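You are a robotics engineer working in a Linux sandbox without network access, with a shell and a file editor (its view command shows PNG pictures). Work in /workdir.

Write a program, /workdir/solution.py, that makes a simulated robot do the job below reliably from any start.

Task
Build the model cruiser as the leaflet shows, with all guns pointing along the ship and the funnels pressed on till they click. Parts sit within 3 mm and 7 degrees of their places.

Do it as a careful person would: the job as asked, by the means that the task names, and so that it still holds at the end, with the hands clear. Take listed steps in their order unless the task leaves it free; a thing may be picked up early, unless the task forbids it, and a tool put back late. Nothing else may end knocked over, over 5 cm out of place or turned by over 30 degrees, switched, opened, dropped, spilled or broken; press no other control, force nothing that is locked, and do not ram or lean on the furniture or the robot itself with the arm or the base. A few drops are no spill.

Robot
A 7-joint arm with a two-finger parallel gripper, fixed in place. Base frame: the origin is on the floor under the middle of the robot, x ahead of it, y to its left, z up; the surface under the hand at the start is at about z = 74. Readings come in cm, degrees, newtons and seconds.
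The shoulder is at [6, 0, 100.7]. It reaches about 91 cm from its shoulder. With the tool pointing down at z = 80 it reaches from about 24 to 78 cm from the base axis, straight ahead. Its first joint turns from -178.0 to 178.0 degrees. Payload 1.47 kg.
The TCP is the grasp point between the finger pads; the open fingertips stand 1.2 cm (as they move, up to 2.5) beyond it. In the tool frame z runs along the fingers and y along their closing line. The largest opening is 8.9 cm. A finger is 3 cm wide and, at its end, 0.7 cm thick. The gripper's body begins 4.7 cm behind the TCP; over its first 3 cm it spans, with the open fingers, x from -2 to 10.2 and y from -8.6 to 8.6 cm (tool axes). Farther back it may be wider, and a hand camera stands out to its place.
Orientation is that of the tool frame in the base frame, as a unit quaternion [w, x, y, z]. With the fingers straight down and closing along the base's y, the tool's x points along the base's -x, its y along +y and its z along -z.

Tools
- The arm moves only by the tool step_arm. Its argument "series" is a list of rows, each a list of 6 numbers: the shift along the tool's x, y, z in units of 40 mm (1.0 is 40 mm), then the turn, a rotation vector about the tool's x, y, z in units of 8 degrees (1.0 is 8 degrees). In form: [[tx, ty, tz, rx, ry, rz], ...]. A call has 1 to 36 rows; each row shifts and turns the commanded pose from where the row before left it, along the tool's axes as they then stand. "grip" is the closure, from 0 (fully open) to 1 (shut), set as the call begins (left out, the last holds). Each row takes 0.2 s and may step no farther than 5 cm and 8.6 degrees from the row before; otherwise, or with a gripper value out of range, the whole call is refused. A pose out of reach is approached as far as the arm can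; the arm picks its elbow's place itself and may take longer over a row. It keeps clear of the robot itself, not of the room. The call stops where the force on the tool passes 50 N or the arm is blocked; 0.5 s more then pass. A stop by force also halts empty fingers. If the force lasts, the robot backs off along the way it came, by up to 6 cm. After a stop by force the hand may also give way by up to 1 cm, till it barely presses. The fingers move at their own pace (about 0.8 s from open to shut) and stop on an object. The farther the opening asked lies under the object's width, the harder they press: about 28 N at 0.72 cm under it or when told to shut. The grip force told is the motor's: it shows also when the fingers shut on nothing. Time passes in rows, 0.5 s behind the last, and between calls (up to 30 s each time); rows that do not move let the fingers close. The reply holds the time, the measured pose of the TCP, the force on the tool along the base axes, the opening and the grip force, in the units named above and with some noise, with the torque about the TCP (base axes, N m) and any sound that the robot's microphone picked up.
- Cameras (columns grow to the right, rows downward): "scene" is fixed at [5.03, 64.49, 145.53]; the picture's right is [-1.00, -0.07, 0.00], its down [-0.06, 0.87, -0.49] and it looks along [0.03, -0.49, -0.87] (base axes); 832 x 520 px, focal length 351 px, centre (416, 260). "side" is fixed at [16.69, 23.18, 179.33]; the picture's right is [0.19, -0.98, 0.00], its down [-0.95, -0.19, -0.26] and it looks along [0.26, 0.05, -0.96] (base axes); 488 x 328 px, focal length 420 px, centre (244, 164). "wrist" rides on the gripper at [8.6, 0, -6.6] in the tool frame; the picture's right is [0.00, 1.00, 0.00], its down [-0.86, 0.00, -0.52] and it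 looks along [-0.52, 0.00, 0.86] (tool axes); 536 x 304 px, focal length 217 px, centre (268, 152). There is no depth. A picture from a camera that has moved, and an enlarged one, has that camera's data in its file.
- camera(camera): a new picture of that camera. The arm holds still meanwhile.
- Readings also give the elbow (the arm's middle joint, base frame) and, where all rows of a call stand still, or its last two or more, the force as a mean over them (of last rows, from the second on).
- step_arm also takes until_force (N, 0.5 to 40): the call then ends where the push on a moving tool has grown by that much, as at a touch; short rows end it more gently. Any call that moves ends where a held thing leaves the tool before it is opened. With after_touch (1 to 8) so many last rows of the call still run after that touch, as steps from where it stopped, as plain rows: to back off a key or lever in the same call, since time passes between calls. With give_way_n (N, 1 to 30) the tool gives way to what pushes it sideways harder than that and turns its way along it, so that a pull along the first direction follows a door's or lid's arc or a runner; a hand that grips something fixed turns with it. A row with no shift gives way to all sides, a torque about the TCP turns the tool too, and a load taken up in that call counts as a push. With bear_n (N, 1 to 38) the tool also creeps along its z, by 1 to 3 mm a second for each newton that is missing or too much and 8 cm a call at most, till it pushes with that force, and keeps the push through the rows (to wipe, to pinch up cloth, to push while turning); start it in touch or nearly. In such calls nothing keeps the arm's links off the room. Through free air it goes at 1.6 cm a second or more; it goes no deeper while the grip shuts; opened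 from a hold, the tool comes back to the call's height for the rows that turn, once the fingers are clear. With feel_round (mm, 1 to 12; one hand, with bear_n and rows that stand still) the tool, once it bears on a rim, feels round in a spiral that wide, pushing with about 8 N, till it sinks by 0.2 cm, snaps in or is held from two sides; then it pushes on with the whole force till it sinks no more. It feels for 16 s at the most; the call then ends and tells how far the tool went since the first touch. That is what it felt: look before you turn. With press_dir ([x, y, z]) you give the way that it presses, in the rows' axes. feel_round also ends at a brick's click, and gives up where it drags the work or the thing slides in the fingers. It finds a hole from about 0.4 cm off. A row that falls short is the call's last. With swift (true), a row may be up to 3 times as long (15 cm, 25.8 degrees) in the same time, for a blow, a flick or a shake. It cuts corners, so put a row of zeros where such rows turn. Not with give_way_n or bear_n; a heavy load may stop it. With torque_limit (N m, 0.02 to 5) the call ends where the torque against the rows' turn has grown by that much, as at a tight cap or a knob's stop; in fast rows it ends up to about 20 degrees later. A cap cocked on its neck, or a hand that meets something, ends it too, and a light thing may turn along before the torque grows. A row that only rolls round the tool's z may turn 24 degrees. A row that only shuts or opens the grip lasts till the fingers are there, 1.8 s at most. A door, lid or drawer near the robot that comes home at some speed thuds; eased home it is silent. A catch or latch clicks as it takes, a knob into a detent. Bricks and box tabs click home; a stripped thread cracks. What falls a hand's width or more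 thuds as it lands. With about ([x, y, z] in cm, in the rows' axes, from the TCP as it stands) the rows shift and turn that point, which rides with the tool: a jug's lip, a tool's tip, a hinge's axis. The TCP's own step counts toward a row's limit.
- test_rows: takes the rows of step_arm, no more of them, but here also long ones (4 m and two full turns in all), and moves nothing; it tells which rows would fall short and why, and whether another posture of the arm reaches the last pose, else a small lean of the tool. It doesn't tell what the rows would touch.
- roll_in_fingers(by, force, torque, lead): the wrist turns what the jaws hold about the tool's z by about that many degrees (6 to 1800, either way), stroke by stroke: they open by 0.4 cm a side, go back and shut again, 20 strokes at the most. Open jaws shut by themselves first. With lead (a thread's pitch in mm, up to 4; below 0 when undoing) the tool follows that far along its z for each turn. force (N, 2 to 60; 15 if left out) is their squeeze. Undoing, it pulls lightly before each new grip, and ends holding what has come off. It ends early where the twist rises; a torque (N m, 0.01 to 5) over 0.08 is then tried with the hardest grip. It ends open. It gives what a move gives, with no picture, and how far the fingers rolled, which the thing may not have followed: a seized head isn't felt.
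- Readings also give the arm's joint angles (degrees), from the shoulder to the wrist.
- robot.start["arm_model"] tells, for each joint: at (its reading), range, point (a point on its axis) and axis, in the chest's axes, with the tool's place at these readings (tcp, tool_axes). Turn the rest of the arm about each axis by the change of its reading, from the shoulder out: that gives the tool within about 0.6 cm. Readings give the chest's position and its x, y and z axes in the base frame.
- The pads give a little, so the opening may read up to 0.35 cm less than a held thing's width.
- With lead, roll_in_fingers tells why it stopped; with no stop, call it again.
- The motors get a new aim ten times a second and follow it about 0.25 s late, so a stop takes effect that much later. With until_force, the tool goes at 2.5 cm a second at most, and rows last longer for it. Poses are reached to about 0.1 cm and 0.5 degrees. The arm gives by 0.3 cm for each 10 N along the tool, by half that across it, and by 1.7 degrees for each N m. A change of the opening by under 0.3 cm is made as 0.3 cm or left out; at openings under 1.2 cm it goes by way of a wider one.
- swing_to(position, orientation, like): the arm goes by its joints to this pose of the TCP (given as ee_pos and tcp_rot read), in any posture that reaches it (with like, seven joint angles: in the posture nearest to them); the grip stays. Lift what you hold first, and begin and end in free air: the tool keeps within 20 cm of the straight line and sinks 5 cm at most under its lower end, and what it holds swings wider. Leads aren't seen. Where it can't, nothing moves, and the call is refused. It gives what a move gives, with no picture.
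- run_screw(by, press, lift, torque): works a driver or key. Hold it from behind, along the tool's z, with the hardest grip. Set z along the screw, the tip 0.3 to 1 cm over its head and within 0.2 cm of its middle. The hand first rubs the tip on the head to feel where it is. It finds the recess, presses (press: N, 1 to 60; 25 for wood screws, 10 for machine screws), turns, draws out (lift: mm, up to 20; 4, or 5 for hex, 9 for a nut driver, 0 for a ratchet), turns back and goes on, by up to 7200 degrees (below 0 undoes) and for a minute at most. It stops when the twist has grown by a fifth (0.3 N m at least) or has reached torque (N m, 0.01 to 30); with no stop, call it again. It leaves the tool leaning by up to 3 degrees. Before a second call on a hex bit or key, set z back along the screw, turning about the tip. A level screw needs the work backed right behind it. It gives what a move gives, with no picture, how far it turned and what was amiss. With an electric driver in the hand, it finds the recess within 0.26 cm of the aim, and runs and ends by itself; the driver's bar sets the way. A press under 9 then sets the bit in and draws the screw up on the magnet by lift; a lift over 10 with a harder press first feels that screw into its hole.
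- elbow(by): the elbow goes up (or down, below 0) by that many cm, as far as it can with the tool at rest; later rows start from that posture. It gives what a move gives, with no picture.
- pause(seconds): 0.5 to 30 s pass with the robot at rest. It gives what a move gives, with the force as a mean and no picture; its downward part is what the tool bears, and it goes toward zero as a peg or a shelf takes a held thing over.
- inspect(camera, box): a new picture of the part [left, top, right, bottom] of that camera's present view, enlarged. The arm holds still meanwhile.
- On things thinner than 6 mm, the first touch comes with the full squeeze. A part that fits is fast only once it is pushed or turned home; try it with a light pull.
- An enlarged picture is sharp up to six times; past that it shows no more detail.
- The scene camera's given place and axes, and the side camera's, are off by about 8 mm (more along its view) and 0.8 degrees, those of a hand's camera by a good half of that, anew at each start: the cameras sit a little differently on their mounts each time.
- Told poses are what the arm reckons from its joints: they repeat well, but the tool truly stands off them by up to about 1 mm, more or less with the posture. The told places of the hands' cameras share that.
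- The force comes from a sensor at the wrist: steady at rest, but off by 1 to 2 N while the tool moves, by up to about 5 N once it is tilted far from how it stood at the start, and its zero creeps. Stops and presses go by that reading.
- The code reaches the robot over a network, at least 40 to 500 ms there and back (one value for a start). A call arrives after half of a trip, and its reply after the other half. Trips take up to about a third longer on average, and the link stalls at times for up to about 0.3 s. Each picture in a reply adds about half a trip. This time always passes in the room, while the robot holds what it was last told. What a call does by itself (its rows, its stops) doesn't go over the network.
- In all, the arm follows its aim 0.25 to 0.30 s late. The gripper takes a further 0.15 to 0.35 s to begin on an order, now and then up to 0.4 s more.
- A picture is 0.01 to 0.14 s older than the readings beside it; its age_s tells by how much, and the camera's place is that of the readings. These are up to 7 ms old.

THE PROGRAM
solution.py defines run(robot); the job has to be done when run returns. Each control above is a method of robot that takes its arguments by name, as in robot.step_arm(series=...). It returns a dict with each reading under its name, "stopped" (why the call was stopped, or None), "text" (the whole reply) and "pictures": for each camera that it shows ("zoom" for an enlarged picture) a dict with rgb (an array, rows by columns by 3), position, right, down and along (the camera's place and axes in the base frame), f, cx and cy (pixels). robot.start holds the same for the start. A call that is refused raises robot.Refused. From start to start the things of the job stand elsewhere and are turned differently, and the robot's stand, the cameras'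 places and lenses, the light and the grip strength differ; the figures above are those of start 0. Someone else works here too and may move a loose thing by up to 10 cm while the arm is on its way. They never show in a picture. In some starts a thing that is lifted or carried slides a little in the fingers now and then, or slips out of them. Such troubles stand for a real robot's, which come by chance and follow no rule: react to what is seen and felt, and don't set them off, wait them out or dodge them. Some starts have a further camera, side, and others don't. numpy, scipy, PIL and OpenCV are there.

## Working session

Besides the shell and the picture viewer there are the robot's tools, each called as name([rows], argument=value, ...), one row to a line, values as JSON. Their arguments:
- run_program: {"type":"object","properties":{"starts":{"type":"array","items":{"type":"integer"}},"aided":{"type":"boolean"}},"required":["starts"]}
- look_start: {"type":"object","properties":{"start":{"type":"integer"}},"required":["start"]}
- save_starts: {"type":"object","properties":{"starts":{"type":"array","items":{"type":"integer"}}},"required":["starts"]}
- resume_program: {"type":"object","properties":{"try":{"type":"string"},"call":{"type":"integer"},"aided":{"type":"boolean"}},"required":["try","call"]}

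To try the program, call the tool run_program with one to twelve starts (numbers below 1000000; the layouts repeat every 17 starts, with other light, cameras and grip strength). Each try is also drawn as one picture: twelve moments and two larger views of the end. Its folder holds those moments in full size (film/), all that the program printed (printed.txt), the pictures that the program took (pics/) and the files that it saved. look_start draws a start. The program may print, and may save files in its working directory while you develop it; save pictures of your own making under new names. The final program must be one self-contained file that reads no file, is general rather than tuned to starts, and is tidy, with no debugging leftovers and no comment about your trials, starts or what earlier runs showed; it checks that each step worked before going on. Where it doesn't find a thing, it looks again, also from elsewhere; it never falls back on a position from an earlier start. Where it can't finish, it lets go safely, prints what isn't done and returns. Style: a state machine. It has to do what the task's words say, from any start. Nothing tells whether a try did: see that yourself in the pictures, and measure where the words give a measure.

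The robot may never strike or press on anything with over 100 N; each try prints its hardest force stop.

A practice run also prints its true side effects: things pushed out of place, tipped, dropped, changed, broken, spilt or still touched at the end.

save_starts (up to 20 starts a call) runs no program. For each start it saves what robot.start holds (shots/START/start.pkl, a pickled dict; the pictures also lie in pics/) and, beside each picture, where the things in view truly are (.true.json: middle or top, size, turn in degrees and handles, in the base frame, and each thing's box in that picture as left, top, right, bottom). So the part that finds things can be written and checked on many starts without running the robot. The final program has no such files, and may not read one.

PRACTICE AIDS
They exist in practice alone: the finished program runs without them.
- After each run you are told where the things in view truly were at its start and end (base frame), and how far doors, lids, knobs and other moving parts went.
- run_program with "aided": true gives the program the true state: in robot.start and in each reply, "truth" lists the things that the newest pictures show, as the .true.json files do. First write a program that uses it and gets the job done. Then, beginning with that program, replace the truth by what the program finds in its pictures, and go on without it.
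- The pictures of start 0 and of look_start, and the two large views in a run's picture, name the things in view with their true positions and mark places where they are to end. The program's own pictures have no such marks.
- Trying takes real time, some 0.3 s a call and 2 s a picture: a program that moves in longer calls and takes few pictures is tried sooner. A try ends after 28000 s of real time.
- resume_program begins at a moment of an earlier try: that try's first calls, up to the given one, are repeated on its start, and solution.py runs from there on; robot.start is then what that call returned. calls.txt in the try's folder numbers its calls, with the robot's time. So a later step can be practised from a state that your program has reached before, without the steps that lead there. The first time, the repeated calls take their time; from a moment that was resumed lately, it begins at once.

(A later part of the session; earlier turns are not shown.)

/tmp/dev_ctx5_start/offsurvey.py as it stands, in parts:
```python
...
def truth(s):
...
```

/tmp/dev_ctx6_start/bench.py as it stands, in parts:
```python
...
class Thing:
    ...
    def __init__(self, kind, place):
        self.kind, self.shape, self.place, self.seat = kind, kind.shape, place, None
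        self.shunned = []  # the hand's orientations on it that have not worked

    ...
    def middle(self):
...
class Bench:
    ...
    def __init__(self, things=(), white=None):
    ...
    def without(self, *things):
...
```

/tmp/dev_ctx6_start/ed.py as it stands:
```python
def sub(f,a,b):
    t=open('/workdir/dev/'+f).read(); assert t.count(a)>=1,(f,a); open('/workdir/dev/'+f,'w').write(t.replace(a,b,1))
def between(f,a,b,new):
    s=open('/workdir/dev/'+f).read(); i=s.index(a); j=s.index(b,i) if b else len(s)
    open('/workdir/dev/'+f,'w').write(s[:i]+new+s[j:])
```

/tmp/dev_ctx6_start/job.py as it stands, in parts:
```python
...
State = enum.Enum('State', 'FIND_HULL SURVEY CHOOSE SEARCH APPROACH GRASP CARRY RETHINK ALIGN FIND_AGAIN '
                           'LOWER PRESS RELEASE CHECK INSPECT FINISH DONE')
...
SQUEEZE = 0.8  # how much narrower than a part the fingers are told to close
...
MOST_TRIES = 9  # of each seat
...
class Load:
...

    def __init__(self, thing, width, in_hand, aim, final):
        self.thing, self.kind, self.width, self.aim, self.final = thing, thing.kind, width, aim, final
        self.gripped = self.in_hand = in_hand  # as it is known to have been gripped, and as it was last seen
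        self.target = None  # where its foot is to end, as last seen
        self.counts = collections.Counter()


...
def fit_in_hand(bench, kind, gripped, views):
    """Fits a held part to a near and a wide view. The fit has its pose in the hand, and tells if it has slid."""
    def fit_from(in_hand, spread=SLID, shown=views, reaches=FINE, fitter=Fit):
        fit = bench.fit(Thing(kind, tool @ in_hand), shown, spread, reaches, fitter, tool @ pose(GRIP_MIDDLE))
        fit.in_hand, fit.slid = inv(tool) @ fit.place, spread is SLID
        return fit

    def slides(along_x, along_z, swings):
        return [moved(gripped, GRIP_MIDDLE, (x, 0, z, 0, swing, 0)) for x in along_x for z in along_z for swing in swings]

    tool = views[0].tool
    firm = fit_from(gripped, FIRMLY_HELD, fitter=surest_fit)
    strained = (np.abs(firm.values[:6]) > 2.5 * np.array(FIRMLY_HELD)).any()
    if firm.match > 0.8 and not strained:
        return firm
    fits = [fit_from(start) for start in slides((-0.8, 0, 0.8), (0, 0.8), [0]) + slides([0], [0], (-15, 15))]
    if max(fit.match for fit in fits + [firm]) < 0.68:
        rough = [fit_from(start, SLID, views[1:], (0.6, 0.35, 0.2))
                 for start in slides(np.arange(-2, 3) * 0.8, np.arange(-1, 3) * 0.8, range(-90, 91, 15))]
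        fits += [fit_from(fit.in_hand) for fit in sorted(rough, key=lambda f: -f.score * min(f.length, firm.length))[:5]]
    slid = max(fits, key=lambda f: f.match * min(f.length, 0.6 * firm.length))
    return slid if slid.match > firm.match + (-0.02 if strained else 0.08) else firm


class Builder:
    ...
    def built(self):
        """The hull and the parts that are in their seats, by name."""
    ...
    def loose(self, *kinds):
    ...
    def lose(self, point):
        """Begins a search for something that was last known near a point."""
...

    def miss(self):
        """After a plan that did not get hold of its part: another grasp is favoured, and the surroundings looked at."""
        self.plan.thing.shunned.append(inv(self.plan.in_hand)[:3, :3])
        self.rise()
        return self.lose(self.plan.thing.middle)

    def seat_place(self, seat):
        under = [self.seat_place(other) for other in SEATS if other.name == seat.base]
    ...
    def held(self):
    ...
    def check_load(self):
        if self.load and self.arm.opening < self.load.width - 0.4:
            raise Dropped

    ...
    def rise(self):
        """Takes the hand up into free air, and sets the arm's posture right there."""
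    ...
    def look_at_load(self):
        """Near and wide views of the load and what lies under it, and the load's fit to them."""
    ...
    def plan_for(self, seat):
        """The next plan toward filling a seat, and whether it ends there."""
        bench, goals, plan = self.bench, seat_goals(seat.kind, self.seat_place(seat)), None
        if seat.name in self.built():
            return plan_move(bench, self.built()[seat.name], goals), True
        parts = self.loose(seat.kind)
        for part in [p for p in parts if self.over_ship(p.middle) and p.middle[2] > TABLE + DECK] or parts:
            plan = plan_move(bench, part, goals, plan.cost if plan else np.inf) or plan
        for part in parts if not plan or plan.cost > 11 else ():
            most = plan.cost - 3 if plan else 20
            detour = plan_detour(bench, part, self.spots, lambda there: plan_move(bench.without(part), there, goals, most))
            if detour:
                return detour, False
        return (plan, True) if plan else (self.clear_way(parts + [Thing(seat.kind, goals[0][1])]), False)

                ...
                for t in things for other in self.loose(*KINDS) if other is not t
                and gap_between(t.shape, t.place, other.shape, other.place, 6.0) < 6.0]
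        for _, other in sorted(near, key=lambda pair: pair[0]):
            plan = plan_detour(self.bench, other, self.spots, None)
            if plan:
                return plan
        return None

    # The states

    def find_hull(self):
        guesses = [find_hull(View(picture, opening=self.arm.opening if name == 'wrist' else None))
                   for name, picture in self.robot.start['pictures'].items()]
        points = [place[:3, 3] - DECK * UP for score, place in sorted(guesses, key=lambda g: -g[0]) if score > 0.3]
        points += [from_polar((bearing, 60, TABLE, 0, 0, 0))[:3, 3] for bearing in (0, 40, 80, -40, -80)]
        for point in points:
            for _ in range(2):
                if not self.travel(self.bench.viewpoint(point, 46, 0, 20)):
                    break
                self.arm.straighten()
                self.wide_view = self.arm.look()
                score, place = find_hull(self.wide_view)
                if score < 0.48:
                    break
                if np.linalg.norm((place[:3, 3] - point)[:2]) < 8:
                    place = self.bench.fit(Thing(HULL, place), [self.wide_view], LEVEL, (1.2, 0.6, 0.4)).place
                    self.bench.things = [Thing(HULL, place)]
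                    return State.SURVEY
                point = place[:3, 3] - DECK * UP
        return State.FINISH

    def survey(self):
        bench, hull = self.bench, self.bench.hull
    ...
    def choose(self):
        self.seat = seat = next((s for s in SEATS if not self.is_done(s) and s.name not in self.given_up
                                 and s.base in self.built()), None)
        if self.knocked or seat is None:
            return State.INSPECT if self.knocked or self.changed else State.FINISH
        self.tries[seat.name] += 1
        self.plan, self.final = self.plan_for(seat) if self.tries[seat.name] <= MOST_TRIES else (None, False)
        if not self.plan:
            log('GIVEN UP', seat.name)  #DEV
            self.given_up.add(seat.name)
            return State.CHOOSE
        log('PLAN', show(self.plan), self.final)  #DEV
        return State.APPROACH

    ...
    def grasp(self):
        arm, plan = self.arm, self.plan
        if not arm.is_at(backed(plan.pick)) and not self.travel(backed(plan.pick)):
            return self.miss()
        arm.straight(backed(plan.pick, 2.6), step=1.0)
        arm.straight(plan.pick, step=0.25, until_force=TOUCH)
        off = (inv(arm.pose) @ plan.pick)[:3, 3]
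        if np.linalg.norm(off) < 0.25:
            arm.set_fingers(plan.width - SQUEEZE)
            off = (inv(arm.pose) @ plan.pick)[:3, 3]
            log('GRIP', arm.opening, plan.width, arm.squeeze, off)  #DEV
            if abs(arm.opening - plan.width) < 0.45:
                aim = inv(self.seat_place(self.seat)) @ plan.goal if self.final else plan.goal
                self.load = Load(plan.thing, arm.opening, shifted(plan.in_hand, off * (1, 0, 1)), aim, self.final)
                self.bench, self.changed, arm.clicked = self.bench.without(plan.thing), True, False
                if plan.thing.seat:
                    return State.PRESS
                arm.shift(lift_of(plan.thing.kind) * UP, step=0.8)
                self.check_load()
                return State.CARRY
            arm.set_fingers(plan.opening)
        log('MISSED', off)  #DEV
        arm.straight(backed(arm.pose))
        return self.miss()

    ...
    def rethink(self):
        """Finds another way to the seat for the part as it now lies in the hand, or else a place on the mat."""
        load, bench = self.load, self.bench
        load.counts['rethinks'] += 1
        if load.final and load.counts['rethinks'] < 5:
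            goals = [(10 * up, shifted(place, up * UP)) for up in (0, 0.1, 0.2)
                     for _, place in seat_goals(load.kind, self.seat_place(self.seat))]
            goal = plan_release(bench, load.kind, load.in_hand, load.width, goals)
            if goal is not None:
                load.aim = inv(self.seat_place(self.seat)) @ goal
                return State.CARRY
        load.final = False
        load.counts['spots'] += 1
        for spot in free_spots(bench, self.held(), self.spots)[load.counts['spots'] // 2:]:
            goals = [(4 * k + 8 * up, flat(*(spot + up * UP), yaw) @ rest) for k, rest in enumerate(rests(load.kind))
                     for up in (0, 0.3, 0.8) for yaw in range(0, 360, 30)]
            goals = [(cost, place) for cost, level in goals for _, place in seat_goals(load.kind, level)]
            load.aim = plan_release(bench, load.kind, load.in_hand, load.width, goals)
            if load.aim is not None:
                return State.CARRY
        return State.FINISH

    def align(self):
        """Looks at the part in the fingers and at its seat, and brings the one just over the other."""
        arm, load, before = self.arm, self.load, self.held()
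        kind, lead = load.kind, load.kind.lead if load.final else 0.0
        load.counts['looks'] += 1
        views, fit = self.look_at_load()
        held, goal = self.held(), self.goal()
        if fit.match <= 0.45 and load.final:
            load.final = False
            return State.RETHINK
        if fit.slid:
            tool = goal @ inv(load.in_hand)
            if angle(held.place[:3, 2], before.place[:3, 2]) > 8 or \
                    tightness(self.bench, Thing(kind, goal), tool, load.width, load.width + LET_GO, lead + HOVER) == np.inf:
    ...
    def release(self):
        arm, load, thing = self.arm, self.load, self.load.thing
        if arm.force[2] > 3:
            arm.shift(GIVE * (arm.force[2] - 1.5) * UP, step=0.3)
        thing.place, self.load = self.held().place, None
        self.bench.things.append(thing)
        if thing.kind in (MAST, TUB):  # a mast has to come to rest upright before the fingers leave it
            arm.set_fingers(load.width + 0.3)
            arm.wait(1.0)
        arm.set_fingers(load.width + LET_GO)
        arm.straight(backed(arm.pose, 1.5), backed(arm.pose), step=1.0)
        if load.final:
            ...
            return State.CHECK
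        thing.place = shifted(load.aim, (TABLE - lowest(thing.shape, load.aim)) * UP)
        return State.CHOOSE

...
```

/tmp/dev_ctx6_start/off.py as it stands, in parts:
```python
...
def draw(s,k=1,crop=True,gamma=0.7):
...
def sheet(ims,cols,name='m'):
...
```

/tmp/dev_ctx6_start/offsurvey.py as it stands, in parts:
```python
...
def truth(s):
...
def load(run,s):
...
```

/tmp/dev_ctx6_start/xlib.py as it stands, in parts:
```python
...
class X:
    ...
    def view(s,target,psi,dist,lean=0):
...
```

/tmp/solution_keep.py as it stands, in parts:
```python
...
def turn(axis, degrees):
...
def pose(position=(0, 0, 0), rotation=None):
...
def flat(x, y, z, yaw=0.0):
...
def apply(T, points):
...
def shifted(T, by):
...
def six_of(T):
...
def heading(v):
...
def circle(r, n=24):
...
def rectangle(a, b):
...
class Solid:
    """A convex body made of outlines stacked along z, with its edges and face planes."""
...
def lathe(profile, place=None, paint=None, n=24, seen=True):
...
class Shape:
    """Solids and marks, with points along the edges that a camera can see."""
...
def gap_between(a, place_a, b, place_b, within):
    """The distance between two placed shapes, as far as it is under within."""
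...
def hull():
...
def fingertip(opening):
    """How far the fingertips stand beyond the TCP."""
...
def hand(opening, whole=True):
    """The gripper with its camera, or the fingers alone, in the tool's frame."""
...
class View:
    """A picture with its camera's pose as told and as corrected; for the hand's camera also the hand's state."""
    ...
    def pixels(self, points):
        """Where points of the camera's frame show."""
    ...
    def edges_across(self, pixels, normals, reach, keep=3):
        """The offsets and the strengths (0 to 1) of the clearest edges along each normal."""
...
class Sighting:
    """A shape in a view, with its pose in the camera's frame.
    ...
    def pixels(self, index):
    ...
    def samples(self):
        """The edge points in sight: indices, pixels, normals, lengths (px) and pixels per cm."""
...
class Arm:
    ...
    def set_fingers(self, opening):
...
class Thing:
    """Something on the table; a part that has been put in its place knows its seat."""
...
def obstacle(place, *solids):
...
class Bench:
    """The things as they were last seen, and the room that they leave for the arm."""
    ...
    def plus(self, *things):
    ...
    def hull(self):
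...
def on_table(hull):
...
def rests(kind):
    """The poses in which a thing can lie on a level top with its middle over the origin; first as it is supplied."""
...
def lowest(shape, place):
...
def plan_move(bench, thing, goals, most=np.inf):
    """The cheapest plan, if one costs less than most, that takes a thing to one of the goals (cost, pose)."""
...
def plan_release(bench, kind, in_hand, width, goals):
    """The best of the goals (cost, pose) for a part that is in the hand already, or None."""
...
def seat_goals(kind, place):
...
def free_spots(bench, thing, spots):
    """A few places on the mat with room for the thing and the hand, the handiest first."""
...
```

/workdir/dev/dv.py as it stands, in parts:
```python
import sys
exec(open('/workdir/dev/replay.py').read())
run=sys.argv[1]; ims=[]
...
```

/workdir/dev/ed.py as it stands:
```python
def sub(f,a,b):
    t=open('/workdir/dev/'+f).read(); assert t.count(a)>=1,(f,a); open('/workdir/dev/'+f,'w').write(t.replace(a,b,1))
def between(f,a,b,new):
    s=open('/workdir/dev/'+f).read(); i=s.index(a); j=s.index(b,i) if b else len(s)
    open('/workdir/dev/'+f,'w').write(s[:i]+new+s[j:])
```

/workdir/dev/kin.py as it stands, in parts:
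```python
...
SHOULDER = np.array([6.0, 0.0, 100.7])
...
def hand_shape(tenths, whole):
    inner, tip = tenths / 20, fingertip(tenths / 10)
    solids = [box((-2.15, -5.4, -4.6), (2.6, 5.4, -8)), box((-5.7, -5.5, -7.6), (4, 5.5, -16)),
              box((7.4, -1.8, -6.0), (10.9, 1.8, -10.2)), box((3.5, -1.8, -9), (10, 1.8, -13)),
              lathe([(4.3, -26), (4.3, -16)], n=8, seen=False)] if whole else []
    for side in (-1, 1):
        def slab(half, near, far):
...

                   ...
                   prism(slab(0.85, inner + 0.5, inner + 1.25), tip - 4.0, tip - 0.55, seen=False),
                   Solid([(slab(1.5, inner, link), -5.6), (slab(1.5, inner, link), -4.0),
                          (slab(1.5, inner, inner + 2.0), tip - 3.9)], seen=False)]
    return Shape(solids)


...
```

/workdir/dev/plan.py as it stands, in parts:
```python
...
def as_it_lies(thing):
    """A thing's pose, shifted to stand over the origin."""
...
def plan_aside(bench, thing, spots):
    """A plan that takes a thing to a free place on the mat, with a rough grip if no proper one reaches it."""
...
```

run_program(starts=[16])

```text
start 16: the program ran to its end; ended at 16 s after 15 calls; force stops 0; side effects: none; picture: runs/026_start16/film.png
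truly, at the start (base frame, cm): cruiser hull middle [47.8, 52.4, 78.3], turned -45.0 degrees; small turret middle [28.1, 46.8, 74.7], turned 47.0 degrees; small turret middle [15.3, 49.3, 74.7], turned -98.0 degrees; small turret middle [53.3, 15.5, 74.7], turned -62.0 degrees; small turret middle [45.8, 21.1, 74.7], turned 107.0 degrees; twin turret middle [25.4, 57.5, 74.8], turned 28.0 degrees; lifeboat middle [47.1, 66.5, 74.7], turned -85.0 degrees; twin turret middle [76.0, 34.2, 74.8], turned -55.0 degrees; lifeboat middle [30.6, 32.9, 74.7], turned 53.0 degrees; deckhouse middle [38.7, 45.8, 75.4], turned -43.0 degrees; bridge middle [29.9, 40.5, 75.0], turned -158.0 degrees; wheelhouse middle [26.2, 35.5, 74.9], turned 84.0 degrees; mast middle [52.1, 24.3, 80.5], turned -38.0 degrees; lookout tub middle [69.0, 20.0, 74.6], turned -154.0 degrees; mast middle [55.0, 28.1, 80.5], turned -38.0 degrees; lookout tub middle [17.4, 57.6, 74.6], turned 49.0 degrees
truly, at the end (base frame, cm): cruiser hull middle [47.8, 52.4, 78.3], turned -45.0 degrees; small turret middle [28.1, 46.8, 74.7], turned 47.0 degrees; small turret middle [15.3, 49.3, 74.7], turned -98.0 degrees; small turret middle [53.3, 15.5, 74.7], turned -62.0 degrees; small turret middle [45.8, 21.1, 74.7], turned 107.0 degrees; twin turret middle [25.4, 57.5, 74.8], turned 28.0 degrees; lifeboat middle [47.1, 66.5, 74.7], turned -85.0 degrees; twin turret middle [76.0, 34.2, 74.8], turned -55.0 degrees; lifeboat middle [30.6, 32.9, 74.7], turned 53.0 degrees; deckhouse middle [38.7, 45.8, 75.4], turned -43.0 degrees; bridge middle [29.9, 40.5, 75.0], turned -158.0 degrees; wheelhouse middle [26.2, 35.5, 74.9], turned 84.0 degrees; mast middle [52.1, 24.3, 80.5], turned -38.0 degrees; lookout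 tub middle [69.0, 20.0, 74.6], turned -154.0 degrees; mast middle [55.0, 28.1, 80.5], turned -38.0 degrees; lookout tub middle [17.4, 57.6, 74.6], turned 49.0 degrees
[46.7, -11.2, 2.3, 123.2, 13.1, 56.3, -92.5]
[42.2, -11.2, 6.3, 123.0, 14.1, 56.8, -48.2]
[37.8, -11.2, 10.5, 122.8, 15.1, 57.1, -3.8]
[33.3, -11.5, 14.7, 123.0, 16.1, 57.1, 40.6]
```

```bash
cd /workdir; cat > /tmp/l9.py <<'E'
exec(open('/workdir/dev/replay.py').read())
ims=[]
S=[box((-2.15, -5.4, -4.6), (2.6, 5.4, -8)),box((-5.7,-3.3,-7.6),(-3,3.3,-12.4)),Solid([(rectangle(3.9,5.4),-16),(rectangle(2.3,5.4),-4.6)],seen=False)]
for pos,q,w,p in pickle.load(open('/workdir/runs/026_start16/hand.pkl','rb')):
    T=pose(pos,Rotation.from_quat(np.roll(q,-1)).as_matrix()); V=View(p); eye=apply(inv(T),V.camera[:3,3])
    im=(255*(np.asarray(p['rgb'])[:,:,::-1]/255.)**.6).astype('u1').copy()
    for so in S[1:]+hand(w).solids[5:]:
        for e in so.edges:
            a,b=V.pixels(apply(inv(V.camera)@T,e[:2])); cv2.line(im,tuple(a.astype(int)),tuple(b.astype(int)),(0,255,0),1,cv2.LINE_AA)
    im=im[:,150:-150].copy(); cv2.putText(im,'%s'%(eye.round()),(4,16),0,.5,(0,0,255),1); ims.append(im)
sheet(ims,3)
E
python3 /tmp/l9.py
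```

```text
(no output)
```

View /workdir/v/m.png

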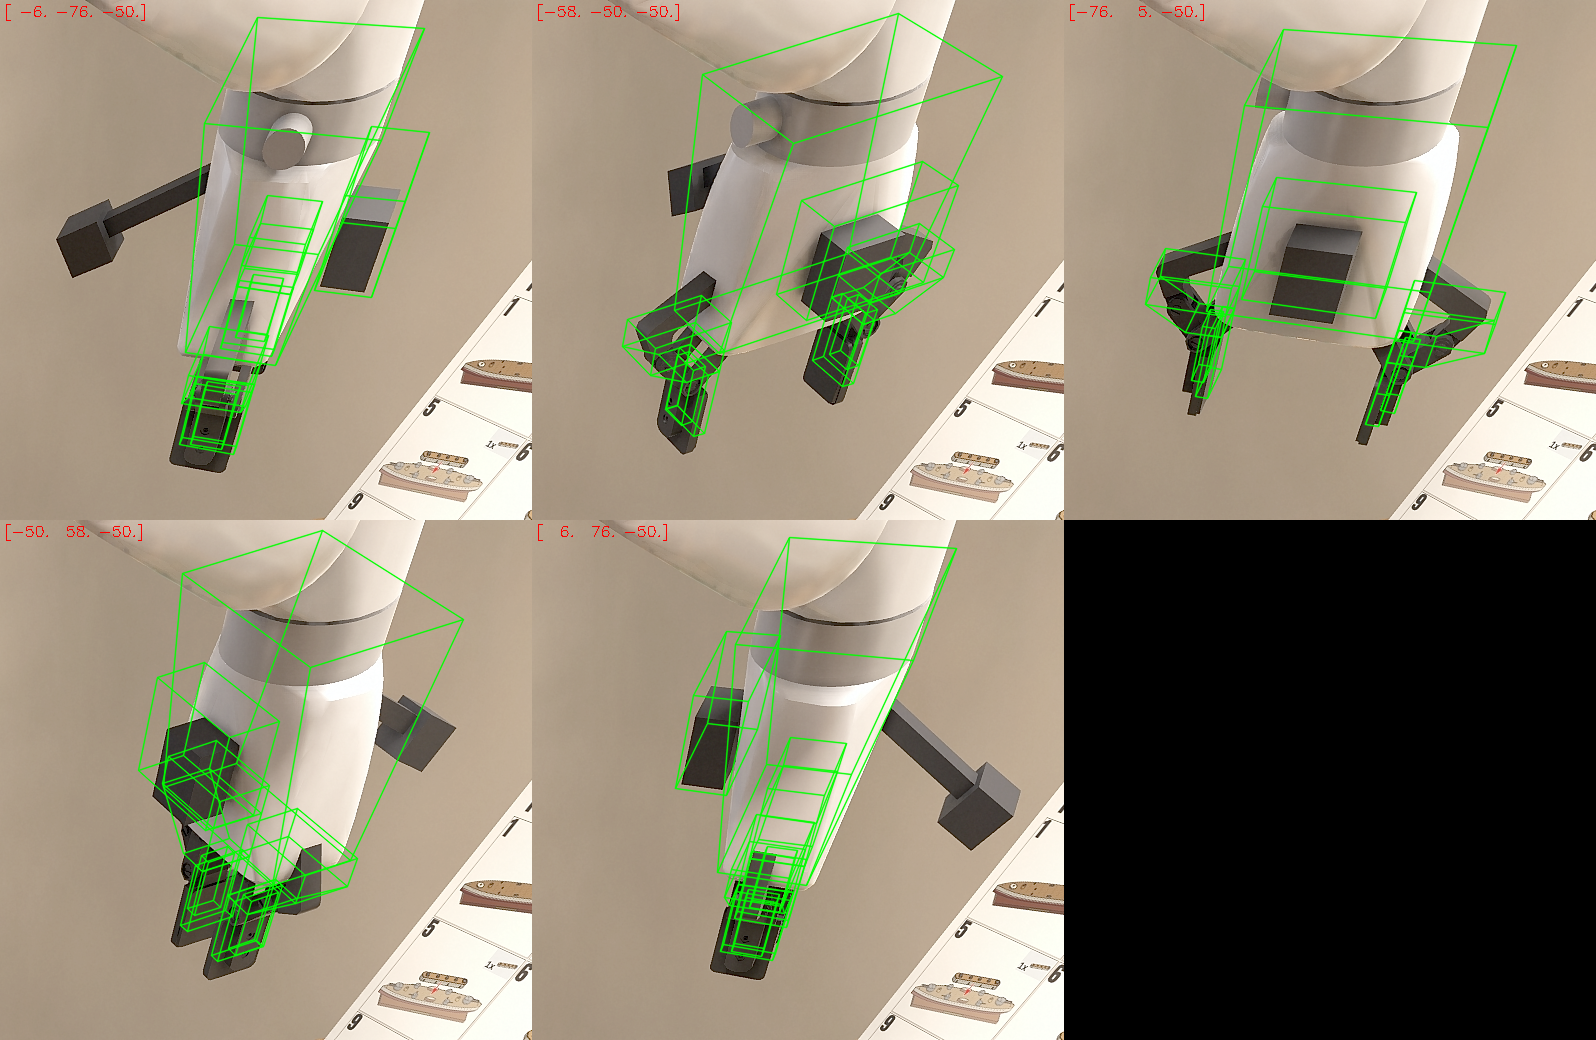

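```bash
cd /workdir; cat > /tmp/e4.py <<'E'
exec(open('/workdir/dev/ed.py').read())
between('kin.py','    solids = [box((-2.15','    for side in (-1, 1):','''    solids = [Solid([(rectangle(4.0, 5.7), -16), (rectangle(2.3, 5.3), -4.6)], seen=False),
              box((-5.8, -1.9, -7.5), (-2.5, 1.9, -12.6)), box((7.4, -1.8, -6.0), (10.9, 1.8, -10.2)),
              box((3.0, -1.5, -9), (10, 1.5, -13)), lathe([(4.3, -26), (4.3, -16)], n=8, seen=False)] if whole else []
''')
sub('kin.py','''Solid([(slab(1.5, inner, link), -5.6), (slab(1.5, inner, link), -4.0),
                          (slab(1.5, inner, inner + 2.0), tip - 3.9)], seen=False)]''','''Solid([(slab(1.3, inner, link), -5.6), (slab(1.3, inner, link), -4.0),
                          (slab(1.5, inner, inner + 2.0), tip - 3.9)], seen=False)]''')
E
python3 /tmp/e4.py; python3 /tmp/l5.py; python3 - <<'E'
exec(open('/workdir/dev/replay.py').read())
s=hand(3).solids[7]; print(s.low,s.high,(s.corners@s.normals.T-s.offsets).max(), np.abs(s.gap(s.corners)).max())
E
```

```text
27 lookout tub ('lookout tub cost 1.8 w 2.1/3.8 lean 15 15 str 63.6 42.4 tw -9 -129 tilt 0.0 pad [-1.2 -0.   2.9] at [53.202 60.705 74.645]', False, 15.092853558897891) 0.22196626663208008
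31 lookout tub ('lookout tub cost 1.5 w 2.1/3.8 lean 15 15 str 62.4 40.9 tw 8 -126 tilt 0.0 pad [-1.2  0.   2.9] at [53.698 58.799 74.614]', False, -0.2553718583454051) 0.21201491355895996
28 twin turret None 1.287538766860962
31 bridge ('bridge cost 3.5 w 5.2/6.9 lean 23 23 str 63.9 40.7 tw 6 127 tilt 0.0 pad [-0.5  0.   3. ] at [39.302 73.809 75.03 ]', False, 16.836985610429515) 0.09378576278686523
33 lifeboat ('lifeboat cost 8.2 w 4.5/6.2 lean 17 17 str 63.9 48.7 tw 26 -124 tilt 0.0 pad [-0.8 -0.   2.8] at [47.036 66.57  74.664]', True, -7.038478720482381) 1.6794533729553223
[-1.5   -6.725 -5.6  ] [ 1.5   -1.5   -1.434] 0.0 0.0
```

```bash
cd /workdir; python3 /tmp/l7.py
```

```text
144 25 w7.1 [-1.3  1.7  2.2] 64.4 [(1, 'hull', -0.13, [-20.2, 0.6, -0.1], [-5.8, 1.9, -7.5])]
144 25 w7.1 [-0.9  1.7  2.4] 64.0 [(1, 'hull', -0.16, [-20.1, 0.2, -0.2], [-5.8, 1.9, -7.5])]
144 27.5 w7.1 [-1.6  1.7  2.1] 63.8 [(1, 'hull', -0.08, [-20.2, 0.5, -0.5], [-5.8, 1.9, -7.5])]
144 27.5 w7.1 [-1.4  1.7  2.2] 63.6 [(1, 'hull', -0.02, [-20.1, 0.3, -0.5], [-5.8, 1.9, -7.5])]
144 27.5 w7.1 [-1.   1.7  2.3] 63.2 [(1, 'hull', -0.06, [-20.1, -0.1, -0.6], [-5.8, 1.9, -7.5])]
152 25 w7.1 [-1.4  1.6  2.1] 64.0 [(1, 'hull', -0.01, [-19.0, 0.9, -0.2], [-5.8, 1.9, -7.5])]
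152 25 w7.1 [-1.2  1.6  2.1] 63.8 [(1, 'hull', -0.13, [-19.0, 0.8, -0.3], [-5.8, 1.9, -7.5])]
152 27.5 w7.1 [-1.6  1.6  2.1] 63.4 [(1, 'hull', -0.13, [-19.0, 0.9, -0.5], [-5.8, 1.9, -7.5])]
152 27.5 w7.1 [-1.2  1.6  2.2] 63.0 [(1, 'hull', -0.3, [-18.9, 0.5, -0.6], [-5.8, 1.9, -7.5])]
160 25 w6.9 [-1.7  1.5  2. ] 64.1 [(1, 'hull', -0.05, [-18.1, 1.8, -0.2], [-5.8, 1.9, -7.5])]
160 25 w6.9 [-1.5  1.5  2. ] 64.0 [(1, 'hull', -0.23, [-18.0, 1.6, -0.3], [-5.8, 1.9, -7.5])]
160 27.5 w6.9 [-1.8  1.5  1.9] 63.3 [(1, 'hull', -0.47, [-18.0, 1.5, -0.6], [-5.8, 1.9, -7.5])]
168 25 w6.6 [-2.   1.4  2. ] 64.3 [(1, 'hull', -0.1, [-20.4, 0.5, -0.1], [-5.8, -1.9, -7.5]), (8, 'obstacle', -0.3, [-15.5, 0.7, 1.7], [1.5, 4.4, 1.7])]
168 25 w6.6 [-1.8  1.4  2. ] 64.2 [(1, 'hull', -0.06, [-20.3, 0.4, -0.2], [-5.8, -1.9, -7.5]), (8, 'obstacle', -0.2, [-15.5, 0.6, 1.6], [1.5, 4.4, 1.7])]
168 27.5 w6.6 [-2.   1.4  1.9] 63.6 [(1, 'hull', -0.3, [-20.3, 0.3, -0.5], [-5.8, -1.9, -7.5]), (8, 'obstacle', -0.25, [-15.5, 0.7, 1.7], [1.5, 4.4, 1.7])]
```

```bash
cd /workdir; cat > /tmp/l10.py <<'E'
exec(open('/workdir/dev/replay.py').read())
D=[]
for pos,q,w,p in pickle.load(open('/workdir/runs/026_start16/hand.pkl','rb')):
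    D.append((pose(pos,Rotation.from_quat(np.roll(q,-1)).as_matrix()),w,View(p),p))
def pads(w):
    tip=fingertip(w); return Shape([box((-1.5,s*w/2,tip-3.9),(1.5,s*(w/2+.7),tip),seen=True) for s in (-1,1)])
P=[pads(w) for _,w,_,_ in D]
def model(v):
    return [Sighting(V,S,pose(v[:3])@inv(V.camera)@T) for (T,w,V,p),S in zip(D,P)]
best=max((Fit(lambda v:model(v+np.array([a,b,0])),(.3,.3,.01),(.4,.25,.15)) for a in (-.5,0) for b in (.5,1,1.4)),key=lambda f:f.match)
res=[]
for a in (-.5,0):
  for b in (.5,1,1.4):
    f=Fit(lambda v:model(v+np.array([a,b,0])),(.3,.3,.01),(.4,.25,.15)); res.append((f.match,f.values+[a,b,0]))
m,off=max(res,key=lambda r:r[0]); print(m,off)
class Box(Shape): pass
def model2(v):
    S=Shape([box((-5.5+v[0],-1.5-v[1],-7.8+v[2]),(-3.1,1.5+v[1],-11.8+v[3]),seen=True)],spacing=0.5001)
    return [Sighting(V,S,pose(off)@inv(V.camera)@T) for (T,w,V,p) in D]
def sc(v):
    tot=0
    for s in model2(v):
        i,px,n,L,scale=s.samples(); o,st=s.view.edges_across(px,n,4); tot+=((st*np.exp(-.5*(o/1.2)**2)).max(1)*L).sum()/L.sum()
    return -tot
r=min((optimize.minimize(sc,x0,method='Powell') for x0 in ([0,0,0,0],[.2,0,-.3,0],[-.2,0,.2,.3])),key=lambda r:r.fun); print(r.x,r.fun)
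ims=[]
for s,s2 in zip(model(off),model2(r.x)):
    im=draw(s); 
    for u,v in s2.samples()[1]: cv2.circle(im,(int(round(u*8)),int(round(v*8))),8,(0,255,0),-1,cv2.LINE_AA,3)
    ims.append(im[130:,200:-200])
sheet(ims,3)
E
python3 /tmp/l10.py
```

```text
0.49658843442130174 [-0.621  1.082  0.002]
[ 0.014  0.093 -0.25   0.245] -2.810716394350895
```

View /workdir/v/m.png

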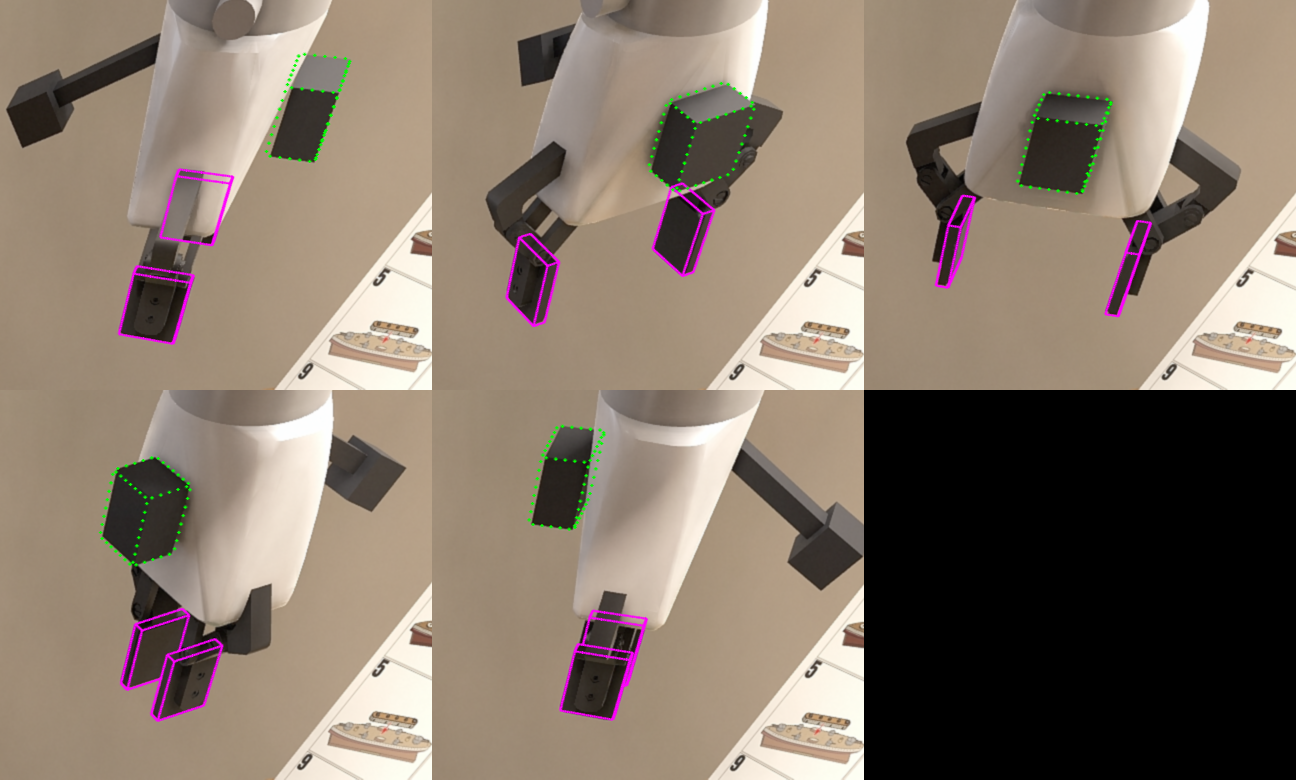

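```bash
cd /workdir; python3 - <<'E'
exec(open('/workdir/dev/ed.py').read())
sub('kin.py','box((-5.8, -1.9, -7.5), (-2.5, 1.9, -12.6))','box((-5.6, -1.7, -7.95), (-2.5, 1.7, -11.8))')
E
python3 /tmp/l5.py; cat > /tmp/l11.py <<'E'
exec(open('/workdir/dev/replay.py').read())
import matplotlib; 
E
python3 - <<'E'
exec(open('/workdir/dev/replay.py').read())
rows=[]
for s in range(17):
    T=truth(s); H=[t for t in T if 'hull' in t['name']]
    if not H: print(s,'nohull'); continue
    h=H[0]; F=flat(*h['centre'],h.get('yaw',h.get('turn',h.get('yaw_deg',0))) if True else 0)
    if s==0: print(h)
    P=[(t['name'][:6],apply(inv(F),t['centre'])[:2].round(1).tolist(),round(float(np.linalg.norm((t['centre']-SHOULDER)[:2])))) for t in T if t is not h]
    print(s,'sh',apply(inv(F),SHOULDER)[:2].round(1),[p for p in P if p[1][1]>2 or p[2]>76])
E
```

```text
27 lookout tub ('lookout tub cost 1.8 w 2.1/3.8 lean 15 15 str 63.6 42.4 tw -9 -129 tilt 0.0 pad [-1.2 -0.   2.9] at [53.202 60.705 74.645]', False, 15.092853558897891) 0.21037697792053223
31 lookout tub ('lookout tub cost 1.5 w 2.1/3.8 lean 15 15 str 62.4 40.9 tw 8 -126 tilt 0.0 pad [-1.2  0.   2.9] at [53.698 58.799 74.614]', False, -0.2553718583454051) 0.20009136199951172
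28 twin turret ('twin turret cost 4.8 w 7.1/8.8 lean 25 25 str 64.0 50.2 tw 21 -147 tilt 0.1 pad [-0.9  1.7  2.4] at [37.301 74.918 74.877]', True, 8.944017833726864) 1.0751752853393555
31 bridge ('bridge cost 3.5 w 5.2/6.9 lean 23 23 str 63.9 40.7 tw 6 127 tilt 0.0 pad [-0.5  0.   3. ] at [39.302 73.809 75.03 ]', False, 16.836985610429515) 0.08956646919250488
33 lifeboat ('lifeboat cost 8.2 w 4.5/6.2 lean 17 17 str 63.9 48.7 tw 26 -124 tilt 0.0 pad [-0.8 -0.   2.8] at [47.036 66.57  74.664]', True, -7.038478720482381) 1.5527377128601074
{'name': 'cruiser hull', 'centre': [47.2, 46.6, 78.3], 'size': [50.0, 10.0, 8.6], 'yaw': -45.0, 'tilt': 0, 'foot_top_z': [74.0, 82.6], 'box': [395, 30, 536, 178]}
0 sh [  3.8 -62.1] [('small ', [26.0, 11.2], 77), ('lookou', [-17.5, 8.3], 74)]
1 sh [ 20.2 -72.5] [('small ', [31.7, 3.8], 77)]
2 sh [ -2.5 -68.3] [('small ', [-26.5, 10.9], 83), ('twin t', [35.0, -0.4], 78)]
3 sh [  2.5 -66.5] [('small ', [37.2, 5.4], 80)]
4 sh [  8.1 -66.3] []
5 sh [  2.5 -66.5] [('twin t', [-32.2, 9.8], 84), ('mast', [30.3, 3.0], 75)]
6 sh [  7.2 -69.5] []
7 sh [  2.5 -66.5] []
8 sh [  3.3 -49.8] [('small ', [18.1, 10.1], 62), ('twin t', [-0.7, 10.3], 60)]
9 sh [  7.5 -61.5] [('small ', [-17.8, 8.5], 74), ('lifebo', [22.3, 11.6], 75)]
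10 sh [  6.1 -66.5] [('small ', [37.0, 8.4], 81), ('lookou', [-4.8, 9.6], 77)]
11 sh [  7.5 -66.6] [('twin t', [-23.3, 8.5], 81), ('twin t', [34.4, 5.1], 77), ('wheelh', [-30.8, 4.5], 81)]
12 sh [ -7.5 -61.5] [('small ', [31.5, 4.2], 76), ('twin t', [-20.2, 8.9], 72)]
13 sh [  7.5 -61.5] [('small ', [33.4, 3.9], 70), ('lifebo', [-13.1, 9.3], 74), ('bridge', [-29.6, 9.2], 80), ('wheelh', [-29.8, 2.5], 74), ('lookou', [20.2, 9.3], 72)]
14 sh [  2.5 -66.5] [('bridge', [-26.2, 9.2], 81), ('lookou', [-5.4, 8.8], 76)]
15 sh [  1.2 -60.2] []
16 sh [  7.5 -66.6] [('lifebo', [-10.5, 9.5], 78), ('twin t', [32.8, 7.1], 78)]
```

```bash
cd /workdir; cat > /tmp/mc1.py <<'E'
__name__='x'
exec(open('/tmp/l5.py').read())
def scene(rng):
    while True:
        sh=(rng.uniform(-7.5,8),rng.choice([-61.5,-66.5,-66.5,-69.5]))
        R=turn(UP,-45); H=pose(SHOULDER*(1,1,0)-R@(sh[0],sh[1],0)+(TABLE+DECK)*UP,R); hull=Thing(HULL,H); F=on_table(hull)
        layers = [(rectangle(22.8, 12 - front / 2) + (0, 12 + front / 2), z) for front, z in ((-0.6, 0), (15, 26.5))]
        leaf=obstacle(F@flat(rng.uniform(-6,8),rng.uniform(13.8,15.8),0,rng.uniform(-7,7)),Solid(layers,seen=False))
        kind=[SMALL_TURRET]*4+[LIFEBOAT]*2+[TWIN_TURRET]*2+[BRIDGE,WHEELHOUSE]+[FUNNEL]*3+[TUB]*2; kind=kind[rng.integers(len(kind))]
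        t=Thing(kind,F@flat(rng.uniform(-33,30),rng.uniform(8.3,11.5),0,rng.uniform(0,360))@rests(kind)[0])
        b=Bench([hull,leaf])
        if np.linalg.norm((t.middle-SHOULDER)[:2])<84 and b.gap(kind.shape,t.place,1)>=.8:
            spots=apply(F,[(x,y,0) for x in range(-24,25,4) for y in range(-22,-9,4)])
            return b.plus(t),t,spots
if len(sys.argv)>1:
  rng=np.random.default_rng(int(sys.argv[1])); C=collections.Counter()
  for n in range(int(sys.argv[2])):
    b,t,spots=scene(rng); t0=time.time(); p=plan_aside(b,t,spots); res='none' if not p else 'rough' if p.rough else 'firm'; C[res]+=1
    if res!='firm': print(n,res,t.kind.name,apply(inv(b.hull.place),t.middle)[:2].round(1),'yaw %.0f'%heading((inv(b.hull.place)@t.place)[:3,2 if t.kind is FUNNEL else 0]),'r %.0f'%np.linalg.norm((t.middle-SHOULDER)[:2]),p and round(p.cost,1),'%.1fs'%(time.time()-t0),flush=True)
  print(C)
E
(python3 /tmp/mc1.py 1 60 > /tmp/a.txt &  python3 /tmp/mc1.py 2 60 > /tmp/b.txt; wait); cat /tmp/a.txt /tmp/b.txt
```

```text
4 rough funnel [0.3 9.8] yaw 22 r 76 1.5 3.3s
5 rough funnel [17.5  8.9] yaw 29 r 79 3.1 2.5s
7 none twin turret [24.9 10.9] yaw -41 r 83 None 1.2s
9 rough wheelhouse [-5.8 11.1] yaw -132 r 78 2.1 1.6s
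10 rough lifeboat [-17.7   9.1] yaw 26 r 79 4.5 1.0s
11 rough funnel [-6.5 10.4] yaw 164 r 80 2.9 1.9s
17 rough twin turret [-5.1  9. ] yaw -34 r 71 4.0 6.0s
18 rough lifeboat [ 5.2 10.9] yaw -133 r 81 12.1 0.9s
21 rough funnel [-22.    8.9] yaw -167 r 77 2.1 2.3s
22 rough lookout tub [20.2 11.3] yaw 8 r 83 6.9 1.8s
24 rough wheelhouse [10.2  8.8] yaw 139 r 76 1.9 2.3s
25 rough small turret [22.7  9.3] yaw 8 r 82 5.7 0.9s
26 none small turret [-11.7   8.7] yaw 139 r 80 None 1.8s
28 none small turret [17.9 10.8] yaw -30 r 82 None 1.1s
29 rough funnel [27.8 10.4] yaw -19 r 81 3.6 1.9s
30 rough funnel [ 1.7 10.1] yaw 180 r 80 2.4 1.8s
31 rough small turret [3.9 8.5] yaw 19 r 75 2.9 2.6s
35 rough twin turret [16.1  9.2] yaw -31 r 77 2.3 2.0s
45 rough bridge [2.1 9.7] yaw -30 r 80 4.8 1.4s
50 rough twin turret [ 2.4 10.8] yaw -25 r 80 4.4 1.2s
54 rough funnel [-24.8   9.3] yaw -20 r 82 4.9 2.0s
56 rough funnel [-19.5   8.9] yaw 26 r 77 1.4 2.5s
Counter({'firm': 38, 'rough': 19, 'none': 3})
0 rough lifeboat [12.9  8.9] yaw 20 r 72 2.3 5.1s
3 rough funnel [ 4.4 11.1] yaw 158 r 78 1.8 2.7s
7 rough funnel [6.1 9.9] yaw -23 r 81 3.0 1.7s
16 rough small turret [-3.2  8.9] yaw -72 r 79 5.7 1.6s
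22 rough small turret [-4.2  9.2] yaw 151 r 79 8.3 1.9s
25 rough funnel [-0.1  9.1] yaw 158 r 76 1.3 3.7s
28 rough lookout tub [-13.5   9.8] yaw -100 r 82 5.9 2.2s
30 rough funnel [16.1  8.5] yaw -164 r 73 0.8 5.5s
32 rough funnel [10.6  9.8] yaw 112 r 81 8.6 2.9s
33 rough small turret [10.  10.7] yaw -43 r 77 4.4 3.8s
36 rough small turret [-4.4  8.8] yaw -27 r 76 4.2 4.2s
37 rough small turret [-16.6   8.4] yaw -117 r 77 7.6 4.8s
38 rough funnel [18.9 10.7] yaw 159 r 82 4.5 0.9s
40 rough lifeboat [19.8 10.4] yaw 30 r 81 9.9 1.2s
44 rough funnel [28.2  8.6] yaw 157 r 83 3.8 0.3s
45 none lifeboat [-23.2   8.8] yaw 164 r 83 None 0.7s
49 rough small turret [14.3 10.6] yaw -83 r 81 4.4 0.9s
51 rough lifeboat [-1.7  9.1] yaw -146 r 71 2.7 2.7s
57 rough funnel [20.3  8.8] yaw -155 r 78 2.1 2.7s
58 rough wheelhouse [6.6 9. ] yaw 20 r 76 4.1 1.8s
Counter({'firm': 40, 'rough': 19, 'none': 1})
```

```bash
cd /workdir; cat > /tmp/e5.py <<'E'
exec(open('/workdir/dev/ed.py').read())
J='job.py'
sub(J,'''    def __init__(self, thing, width, in_hand, aim, final):
        self.thing, self.kind, self.width, self.aim, self.final = thing, thing.kind, width, aim, final
''','''    def __init__(self, thing, width, in_hand, aim, final, rough):
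        self.thing, self.kind, self.width, self.aim, self.final = thing, thing.kind, width, aim, final
        self.rough = rough  # whether it has to be looked for once it is set down
        self.least_width = 0.3 if rough else width - 0.4
''')
sub(J,"self.arm.opening < self.load.width - 0.4","self.arm.opening < self.load.least_width")
sub(J,'''    tool = views[0].tool
    firm''','''    def merit(fit):
        """A long swing is unlikely, and so is a slide uphill."""
        before, after = (Thing(kind, tool @ in_hand) for in_hand in (gripped, fit.in_hand))
        swing = np.linalg.norm(six_of(inv(before.place) @ after.place)[3:])
        return (fit.match * min(fit.length / (0.6 * firm.length + 0.01), 1) - swing / 1000
                - 0.3 * max(after.middle[2] - before.middle[2] - 0.3, 0))

    tool = views[0].tool
    firm''')
sub(J,'''    slid = max(fits, key=lambda f: f.match * min(f.length, 0.6 * firm.length))
    return slid if slid.match > firm.match''','''    slid = max(fits, key=merit)
    return slid if merit(slid) > firm.match''')
sub(J,'''    def miss(self):''','''    def look_for(self, thing):
        """Begins a search for a thing that is not where it was thought to be."""
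        self.rise()
        self.bench = self.bench.without(thing)
        return self.lose(thing.middle)

    def miss(self):''')
sub(J,'''            self.rise()
            self.bench, self.lost_at = self.bench.without(thing), thing.middle
''','''            self.look_for(thing)
''')
sub(J,'''            self.rise()
            self.bench = self.bench.without(thing)
            return self.lose(thing.middle)
        change''','''            return self.look_for(thing)
        change''')
between(J,"        return (plan, True) if plan else (self.clear_way","    # The states",'''        return (plan, True) if plan else (self.clear_way(parts, goals[0][1]), False)

    def clear_way(self, parts, goal):
        """A plan that takes a loose part that is near these parts or the goal, or else one of them, to a free place."""
        near = [(gap_between(t.shape, t.place, other.shape, other.place, 6.0), other)
                for t in parts + [Thing(self.seat.kind, goal)] for other in self.loose(*KINDS) if other is not t]
        near = sorted((pair for pair in near if pair[0] < 6.0), key=lambda pair: pair[0] - pair[1].middle[2])
        plans = (plan_aside(self.bench, part, self.spots) for part in [other for _, other in near] + parts)
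        return next(filter(None, plans), None)

    def fetch_early(self):
        """A plan that takes a part to a free place before the growing ship gets in the way of the hand, or None."""
        fixed = self.bench.without(*self.loose(*KINDS))
        for part in self.loose(*KINDS):
            if part.kind.grips and not part.may_wait and self.tries['fetch'] < 20:
                earlier = SEATS[:max(k for k, seat in enumerate(SEATS) if seat.kind is part.kind)]
                grown = fixed.plus(*(Thing(s.kind, self.seat_place(s)) for s in earlier if s.name not in self.built()))
                now, later = (plan_move(bench, part, [(0.0, part.place)]) for bench in (fixed, grown))
                if not now or not later or later.cost > now.cost + 1.5:
                    plan = plan_aside(self.bench, part, self.spots)
                    log('FETCH', part.kind.name, now and now.cost, later and later.cost, bool(plan))  #DEV
                    if plan:
                        self.tries['fetch'] += 1
                        return plan
                part.may_wait = True
        return None

''')
sub(J,'''        self.tries[seat.name] += 1
        self.plan, self.final = self.plan_for(seat) if self.tries[seat.name] <= MOST_TRIES else (None, False)
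''','''        self.plan, self.final = self.fetch_early(), False
        if not self.plan and self.tries[seat.name] < MOST_TRIES:
            self.tries[seat.name] += 1
            self.plan, self.final = self.plan_for(seat)
''')
sub('bench.py',"        self.shunned = []","        self.may_wait = False  # whether it is known that it need not be fetched before its turn\n        self.shunned = []")
sub(J,"arm.set_fingers(plan.width - SQUEEZE)","arm.set_fingers(0 if plan.rough else plan.width - SQUEEZE)")
sub(J,"if abs(arm.opening - plan.width) < 0.45:","if arm.opening > 0.5 if plan.rough else abs(arm.opening - plan.width) < 0.45:")
sub(J,"shifted(plan.in_hand, off * (1, 0, 1)), aim, self.final)","shifted(plan.in_hand, off * (1, 0, 1)), aim, self.final, plan.rough)")
between(J,"        for spot in free_spots(bench, self.held(), self.spots)[load","        return State.FINISH\n\n    def align",'''        spots = free_spots(bench, self.held(), self.spots)[load.counts['spots'] // 2:]
        for rough, spot in itertools.product((load.rough, True), spots):
            goals = [(4 * k + 8 * up, flat(*(spot + up * UP), yaw) @ rest)
                     for k, rest in enumerate([as_it_lies(self.held())] if rough else rests(load.kind))
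                     for up in (0, 0.3, 0.8, 1.5) for yaw in range(0, 360, 30)]
            goals = [(cost, place) for cost, level in goals for _, place in seat_goals(load.kind, level)]
            aim = plan_release(bench, load.kind, load.in_hand, load.width, goals)
            if aim is not None:
                load.aim, load.rough = aim, rough
                return State.CARRY
''')
sub(J,'''        load.counts['looks'] += 1
        views, fit = self.look_at_load()''','''        if load.rough:
            load.target = load.aim[:3, 3]
            return State.LOWER
        load.counts['looks'] += 1
        views, fit = self.look_at_load()''')
sub(J,'''lowest(thing.shape, load.aim)) * UP)
        return State.CHOOSE''','''lowest(thing.shape, load.aim)) * UP)
        return self.look_for(thing) if load.rough else State.CHOOSE''')
E
python3 /tmp/e5.py; grep -H -B2 "SLID" runs/0{19,2}*/log.txt | grep -E "dump|SLID" | cut -c1-150
```

```text
runs/021_start1/log.txt-  24.7    dump 25
runs/021_start1/log.txt:  25.3 SLID bridge [-0.19 -0.    0.37  0.05  3.37 -0.25]
runs/021_start26/log.txt-  35.6    dump 33
runs/021_start26/log.txt:  35.9 SLID wheelhouse [-0.09  0.05  0.33  0.21 -0.1  -0.58]
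runs/021_start26/log.txt-  44.2    dump 39
runs/021_start26/log.txt:  44.7 SLID funnel [ 1.47  0.02 -0.33 -0.17  1.18 -0.7 ]
runs/021_start26/log.txt-  44.9    dump 40
runs/021_start26/log.txt:  45.5 SLID funnel [ 0.45 -0.   -0.58 -0.1  13.75  0.01]
runs/021_start26/log.txt-  45.8    dump 41
runs/021_start26/log.txt:  46.3 SLID funnel [ -0.55   0.    -1.13  -0.01 -19.81   0.15]
runs/021_start26/log.txt-  57.2    dump 46
runs/021_start26/log.txt:  57.8 SLID funnel [-0.39  0.01  0.23 -0.01  0.26  0.45]
runs/021_start26/log.txt- 116.6    dump 73
runs/021_start26/log.txt: 117.1 SLID funnel [-0.38  0.    0.3   0.05  1.01  0.52]
runs/024_start26/log.txt-   1.7    dump 1
runs/024_start26/log.txt:   2.1 SLID funnel [ 0.08  0.02  0.17 -0.04  0.69  0.28]
runs/024_start26/log.txt-   4.8    dump 4
runs/024_start26/log.txt:   5.2 SLID funnel [ 0.06  0.02  0.02 -0.07 -1.04 -0.31]
runs/025_start29/log.txt-  21.2    dump 15
runs/025_start29/log.txt:  25.0 SLID lifeboat [  0.69   0.09  -1.92   2.34 118.08  -4.21]
runs/025_start30/log.txt-  16.3    dump 13
runs/025_start30/log.txt:  16.7 SLID lifeboat [-0.57 -0.06  0.06  0.17 -3.04  0.03]
runs/025_start30/log.txt-  21.6    dump 19
runs/025_start30/log.txt:  22.1 SLID twin turret [-0.02 -0.07  0.26 -0.23 -1.46  0.02]
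runs/025_start30/log.txt-  37.3    dump 35
runs/025_start30/log.txt:  37.8 SLID funnel [ 0.   -0.05  0.26 -0.04  1.65 -0.97]
runs/025_start30/log.txt-  52.5    dump 43
runs/025_start30/log.txt:  53.0 SLID funnel [ 0.04 -0.06  0.39  0.15  0.55 -0.25]
runs/025_start32/log.txt-  40.9    dump 28
runs/025_start32/log.txt:  41.4 SLID bridge [ 0.04 -0.    0.44  0.02 -0.32 -0.04]
runs/025_start32/log.txt-  44.0    dump 31
runs/025_start32/log.txt:  44.3 SLID wheelhouse [-0.11 -0.02  0.31  0.01  0.17  0.52]
```

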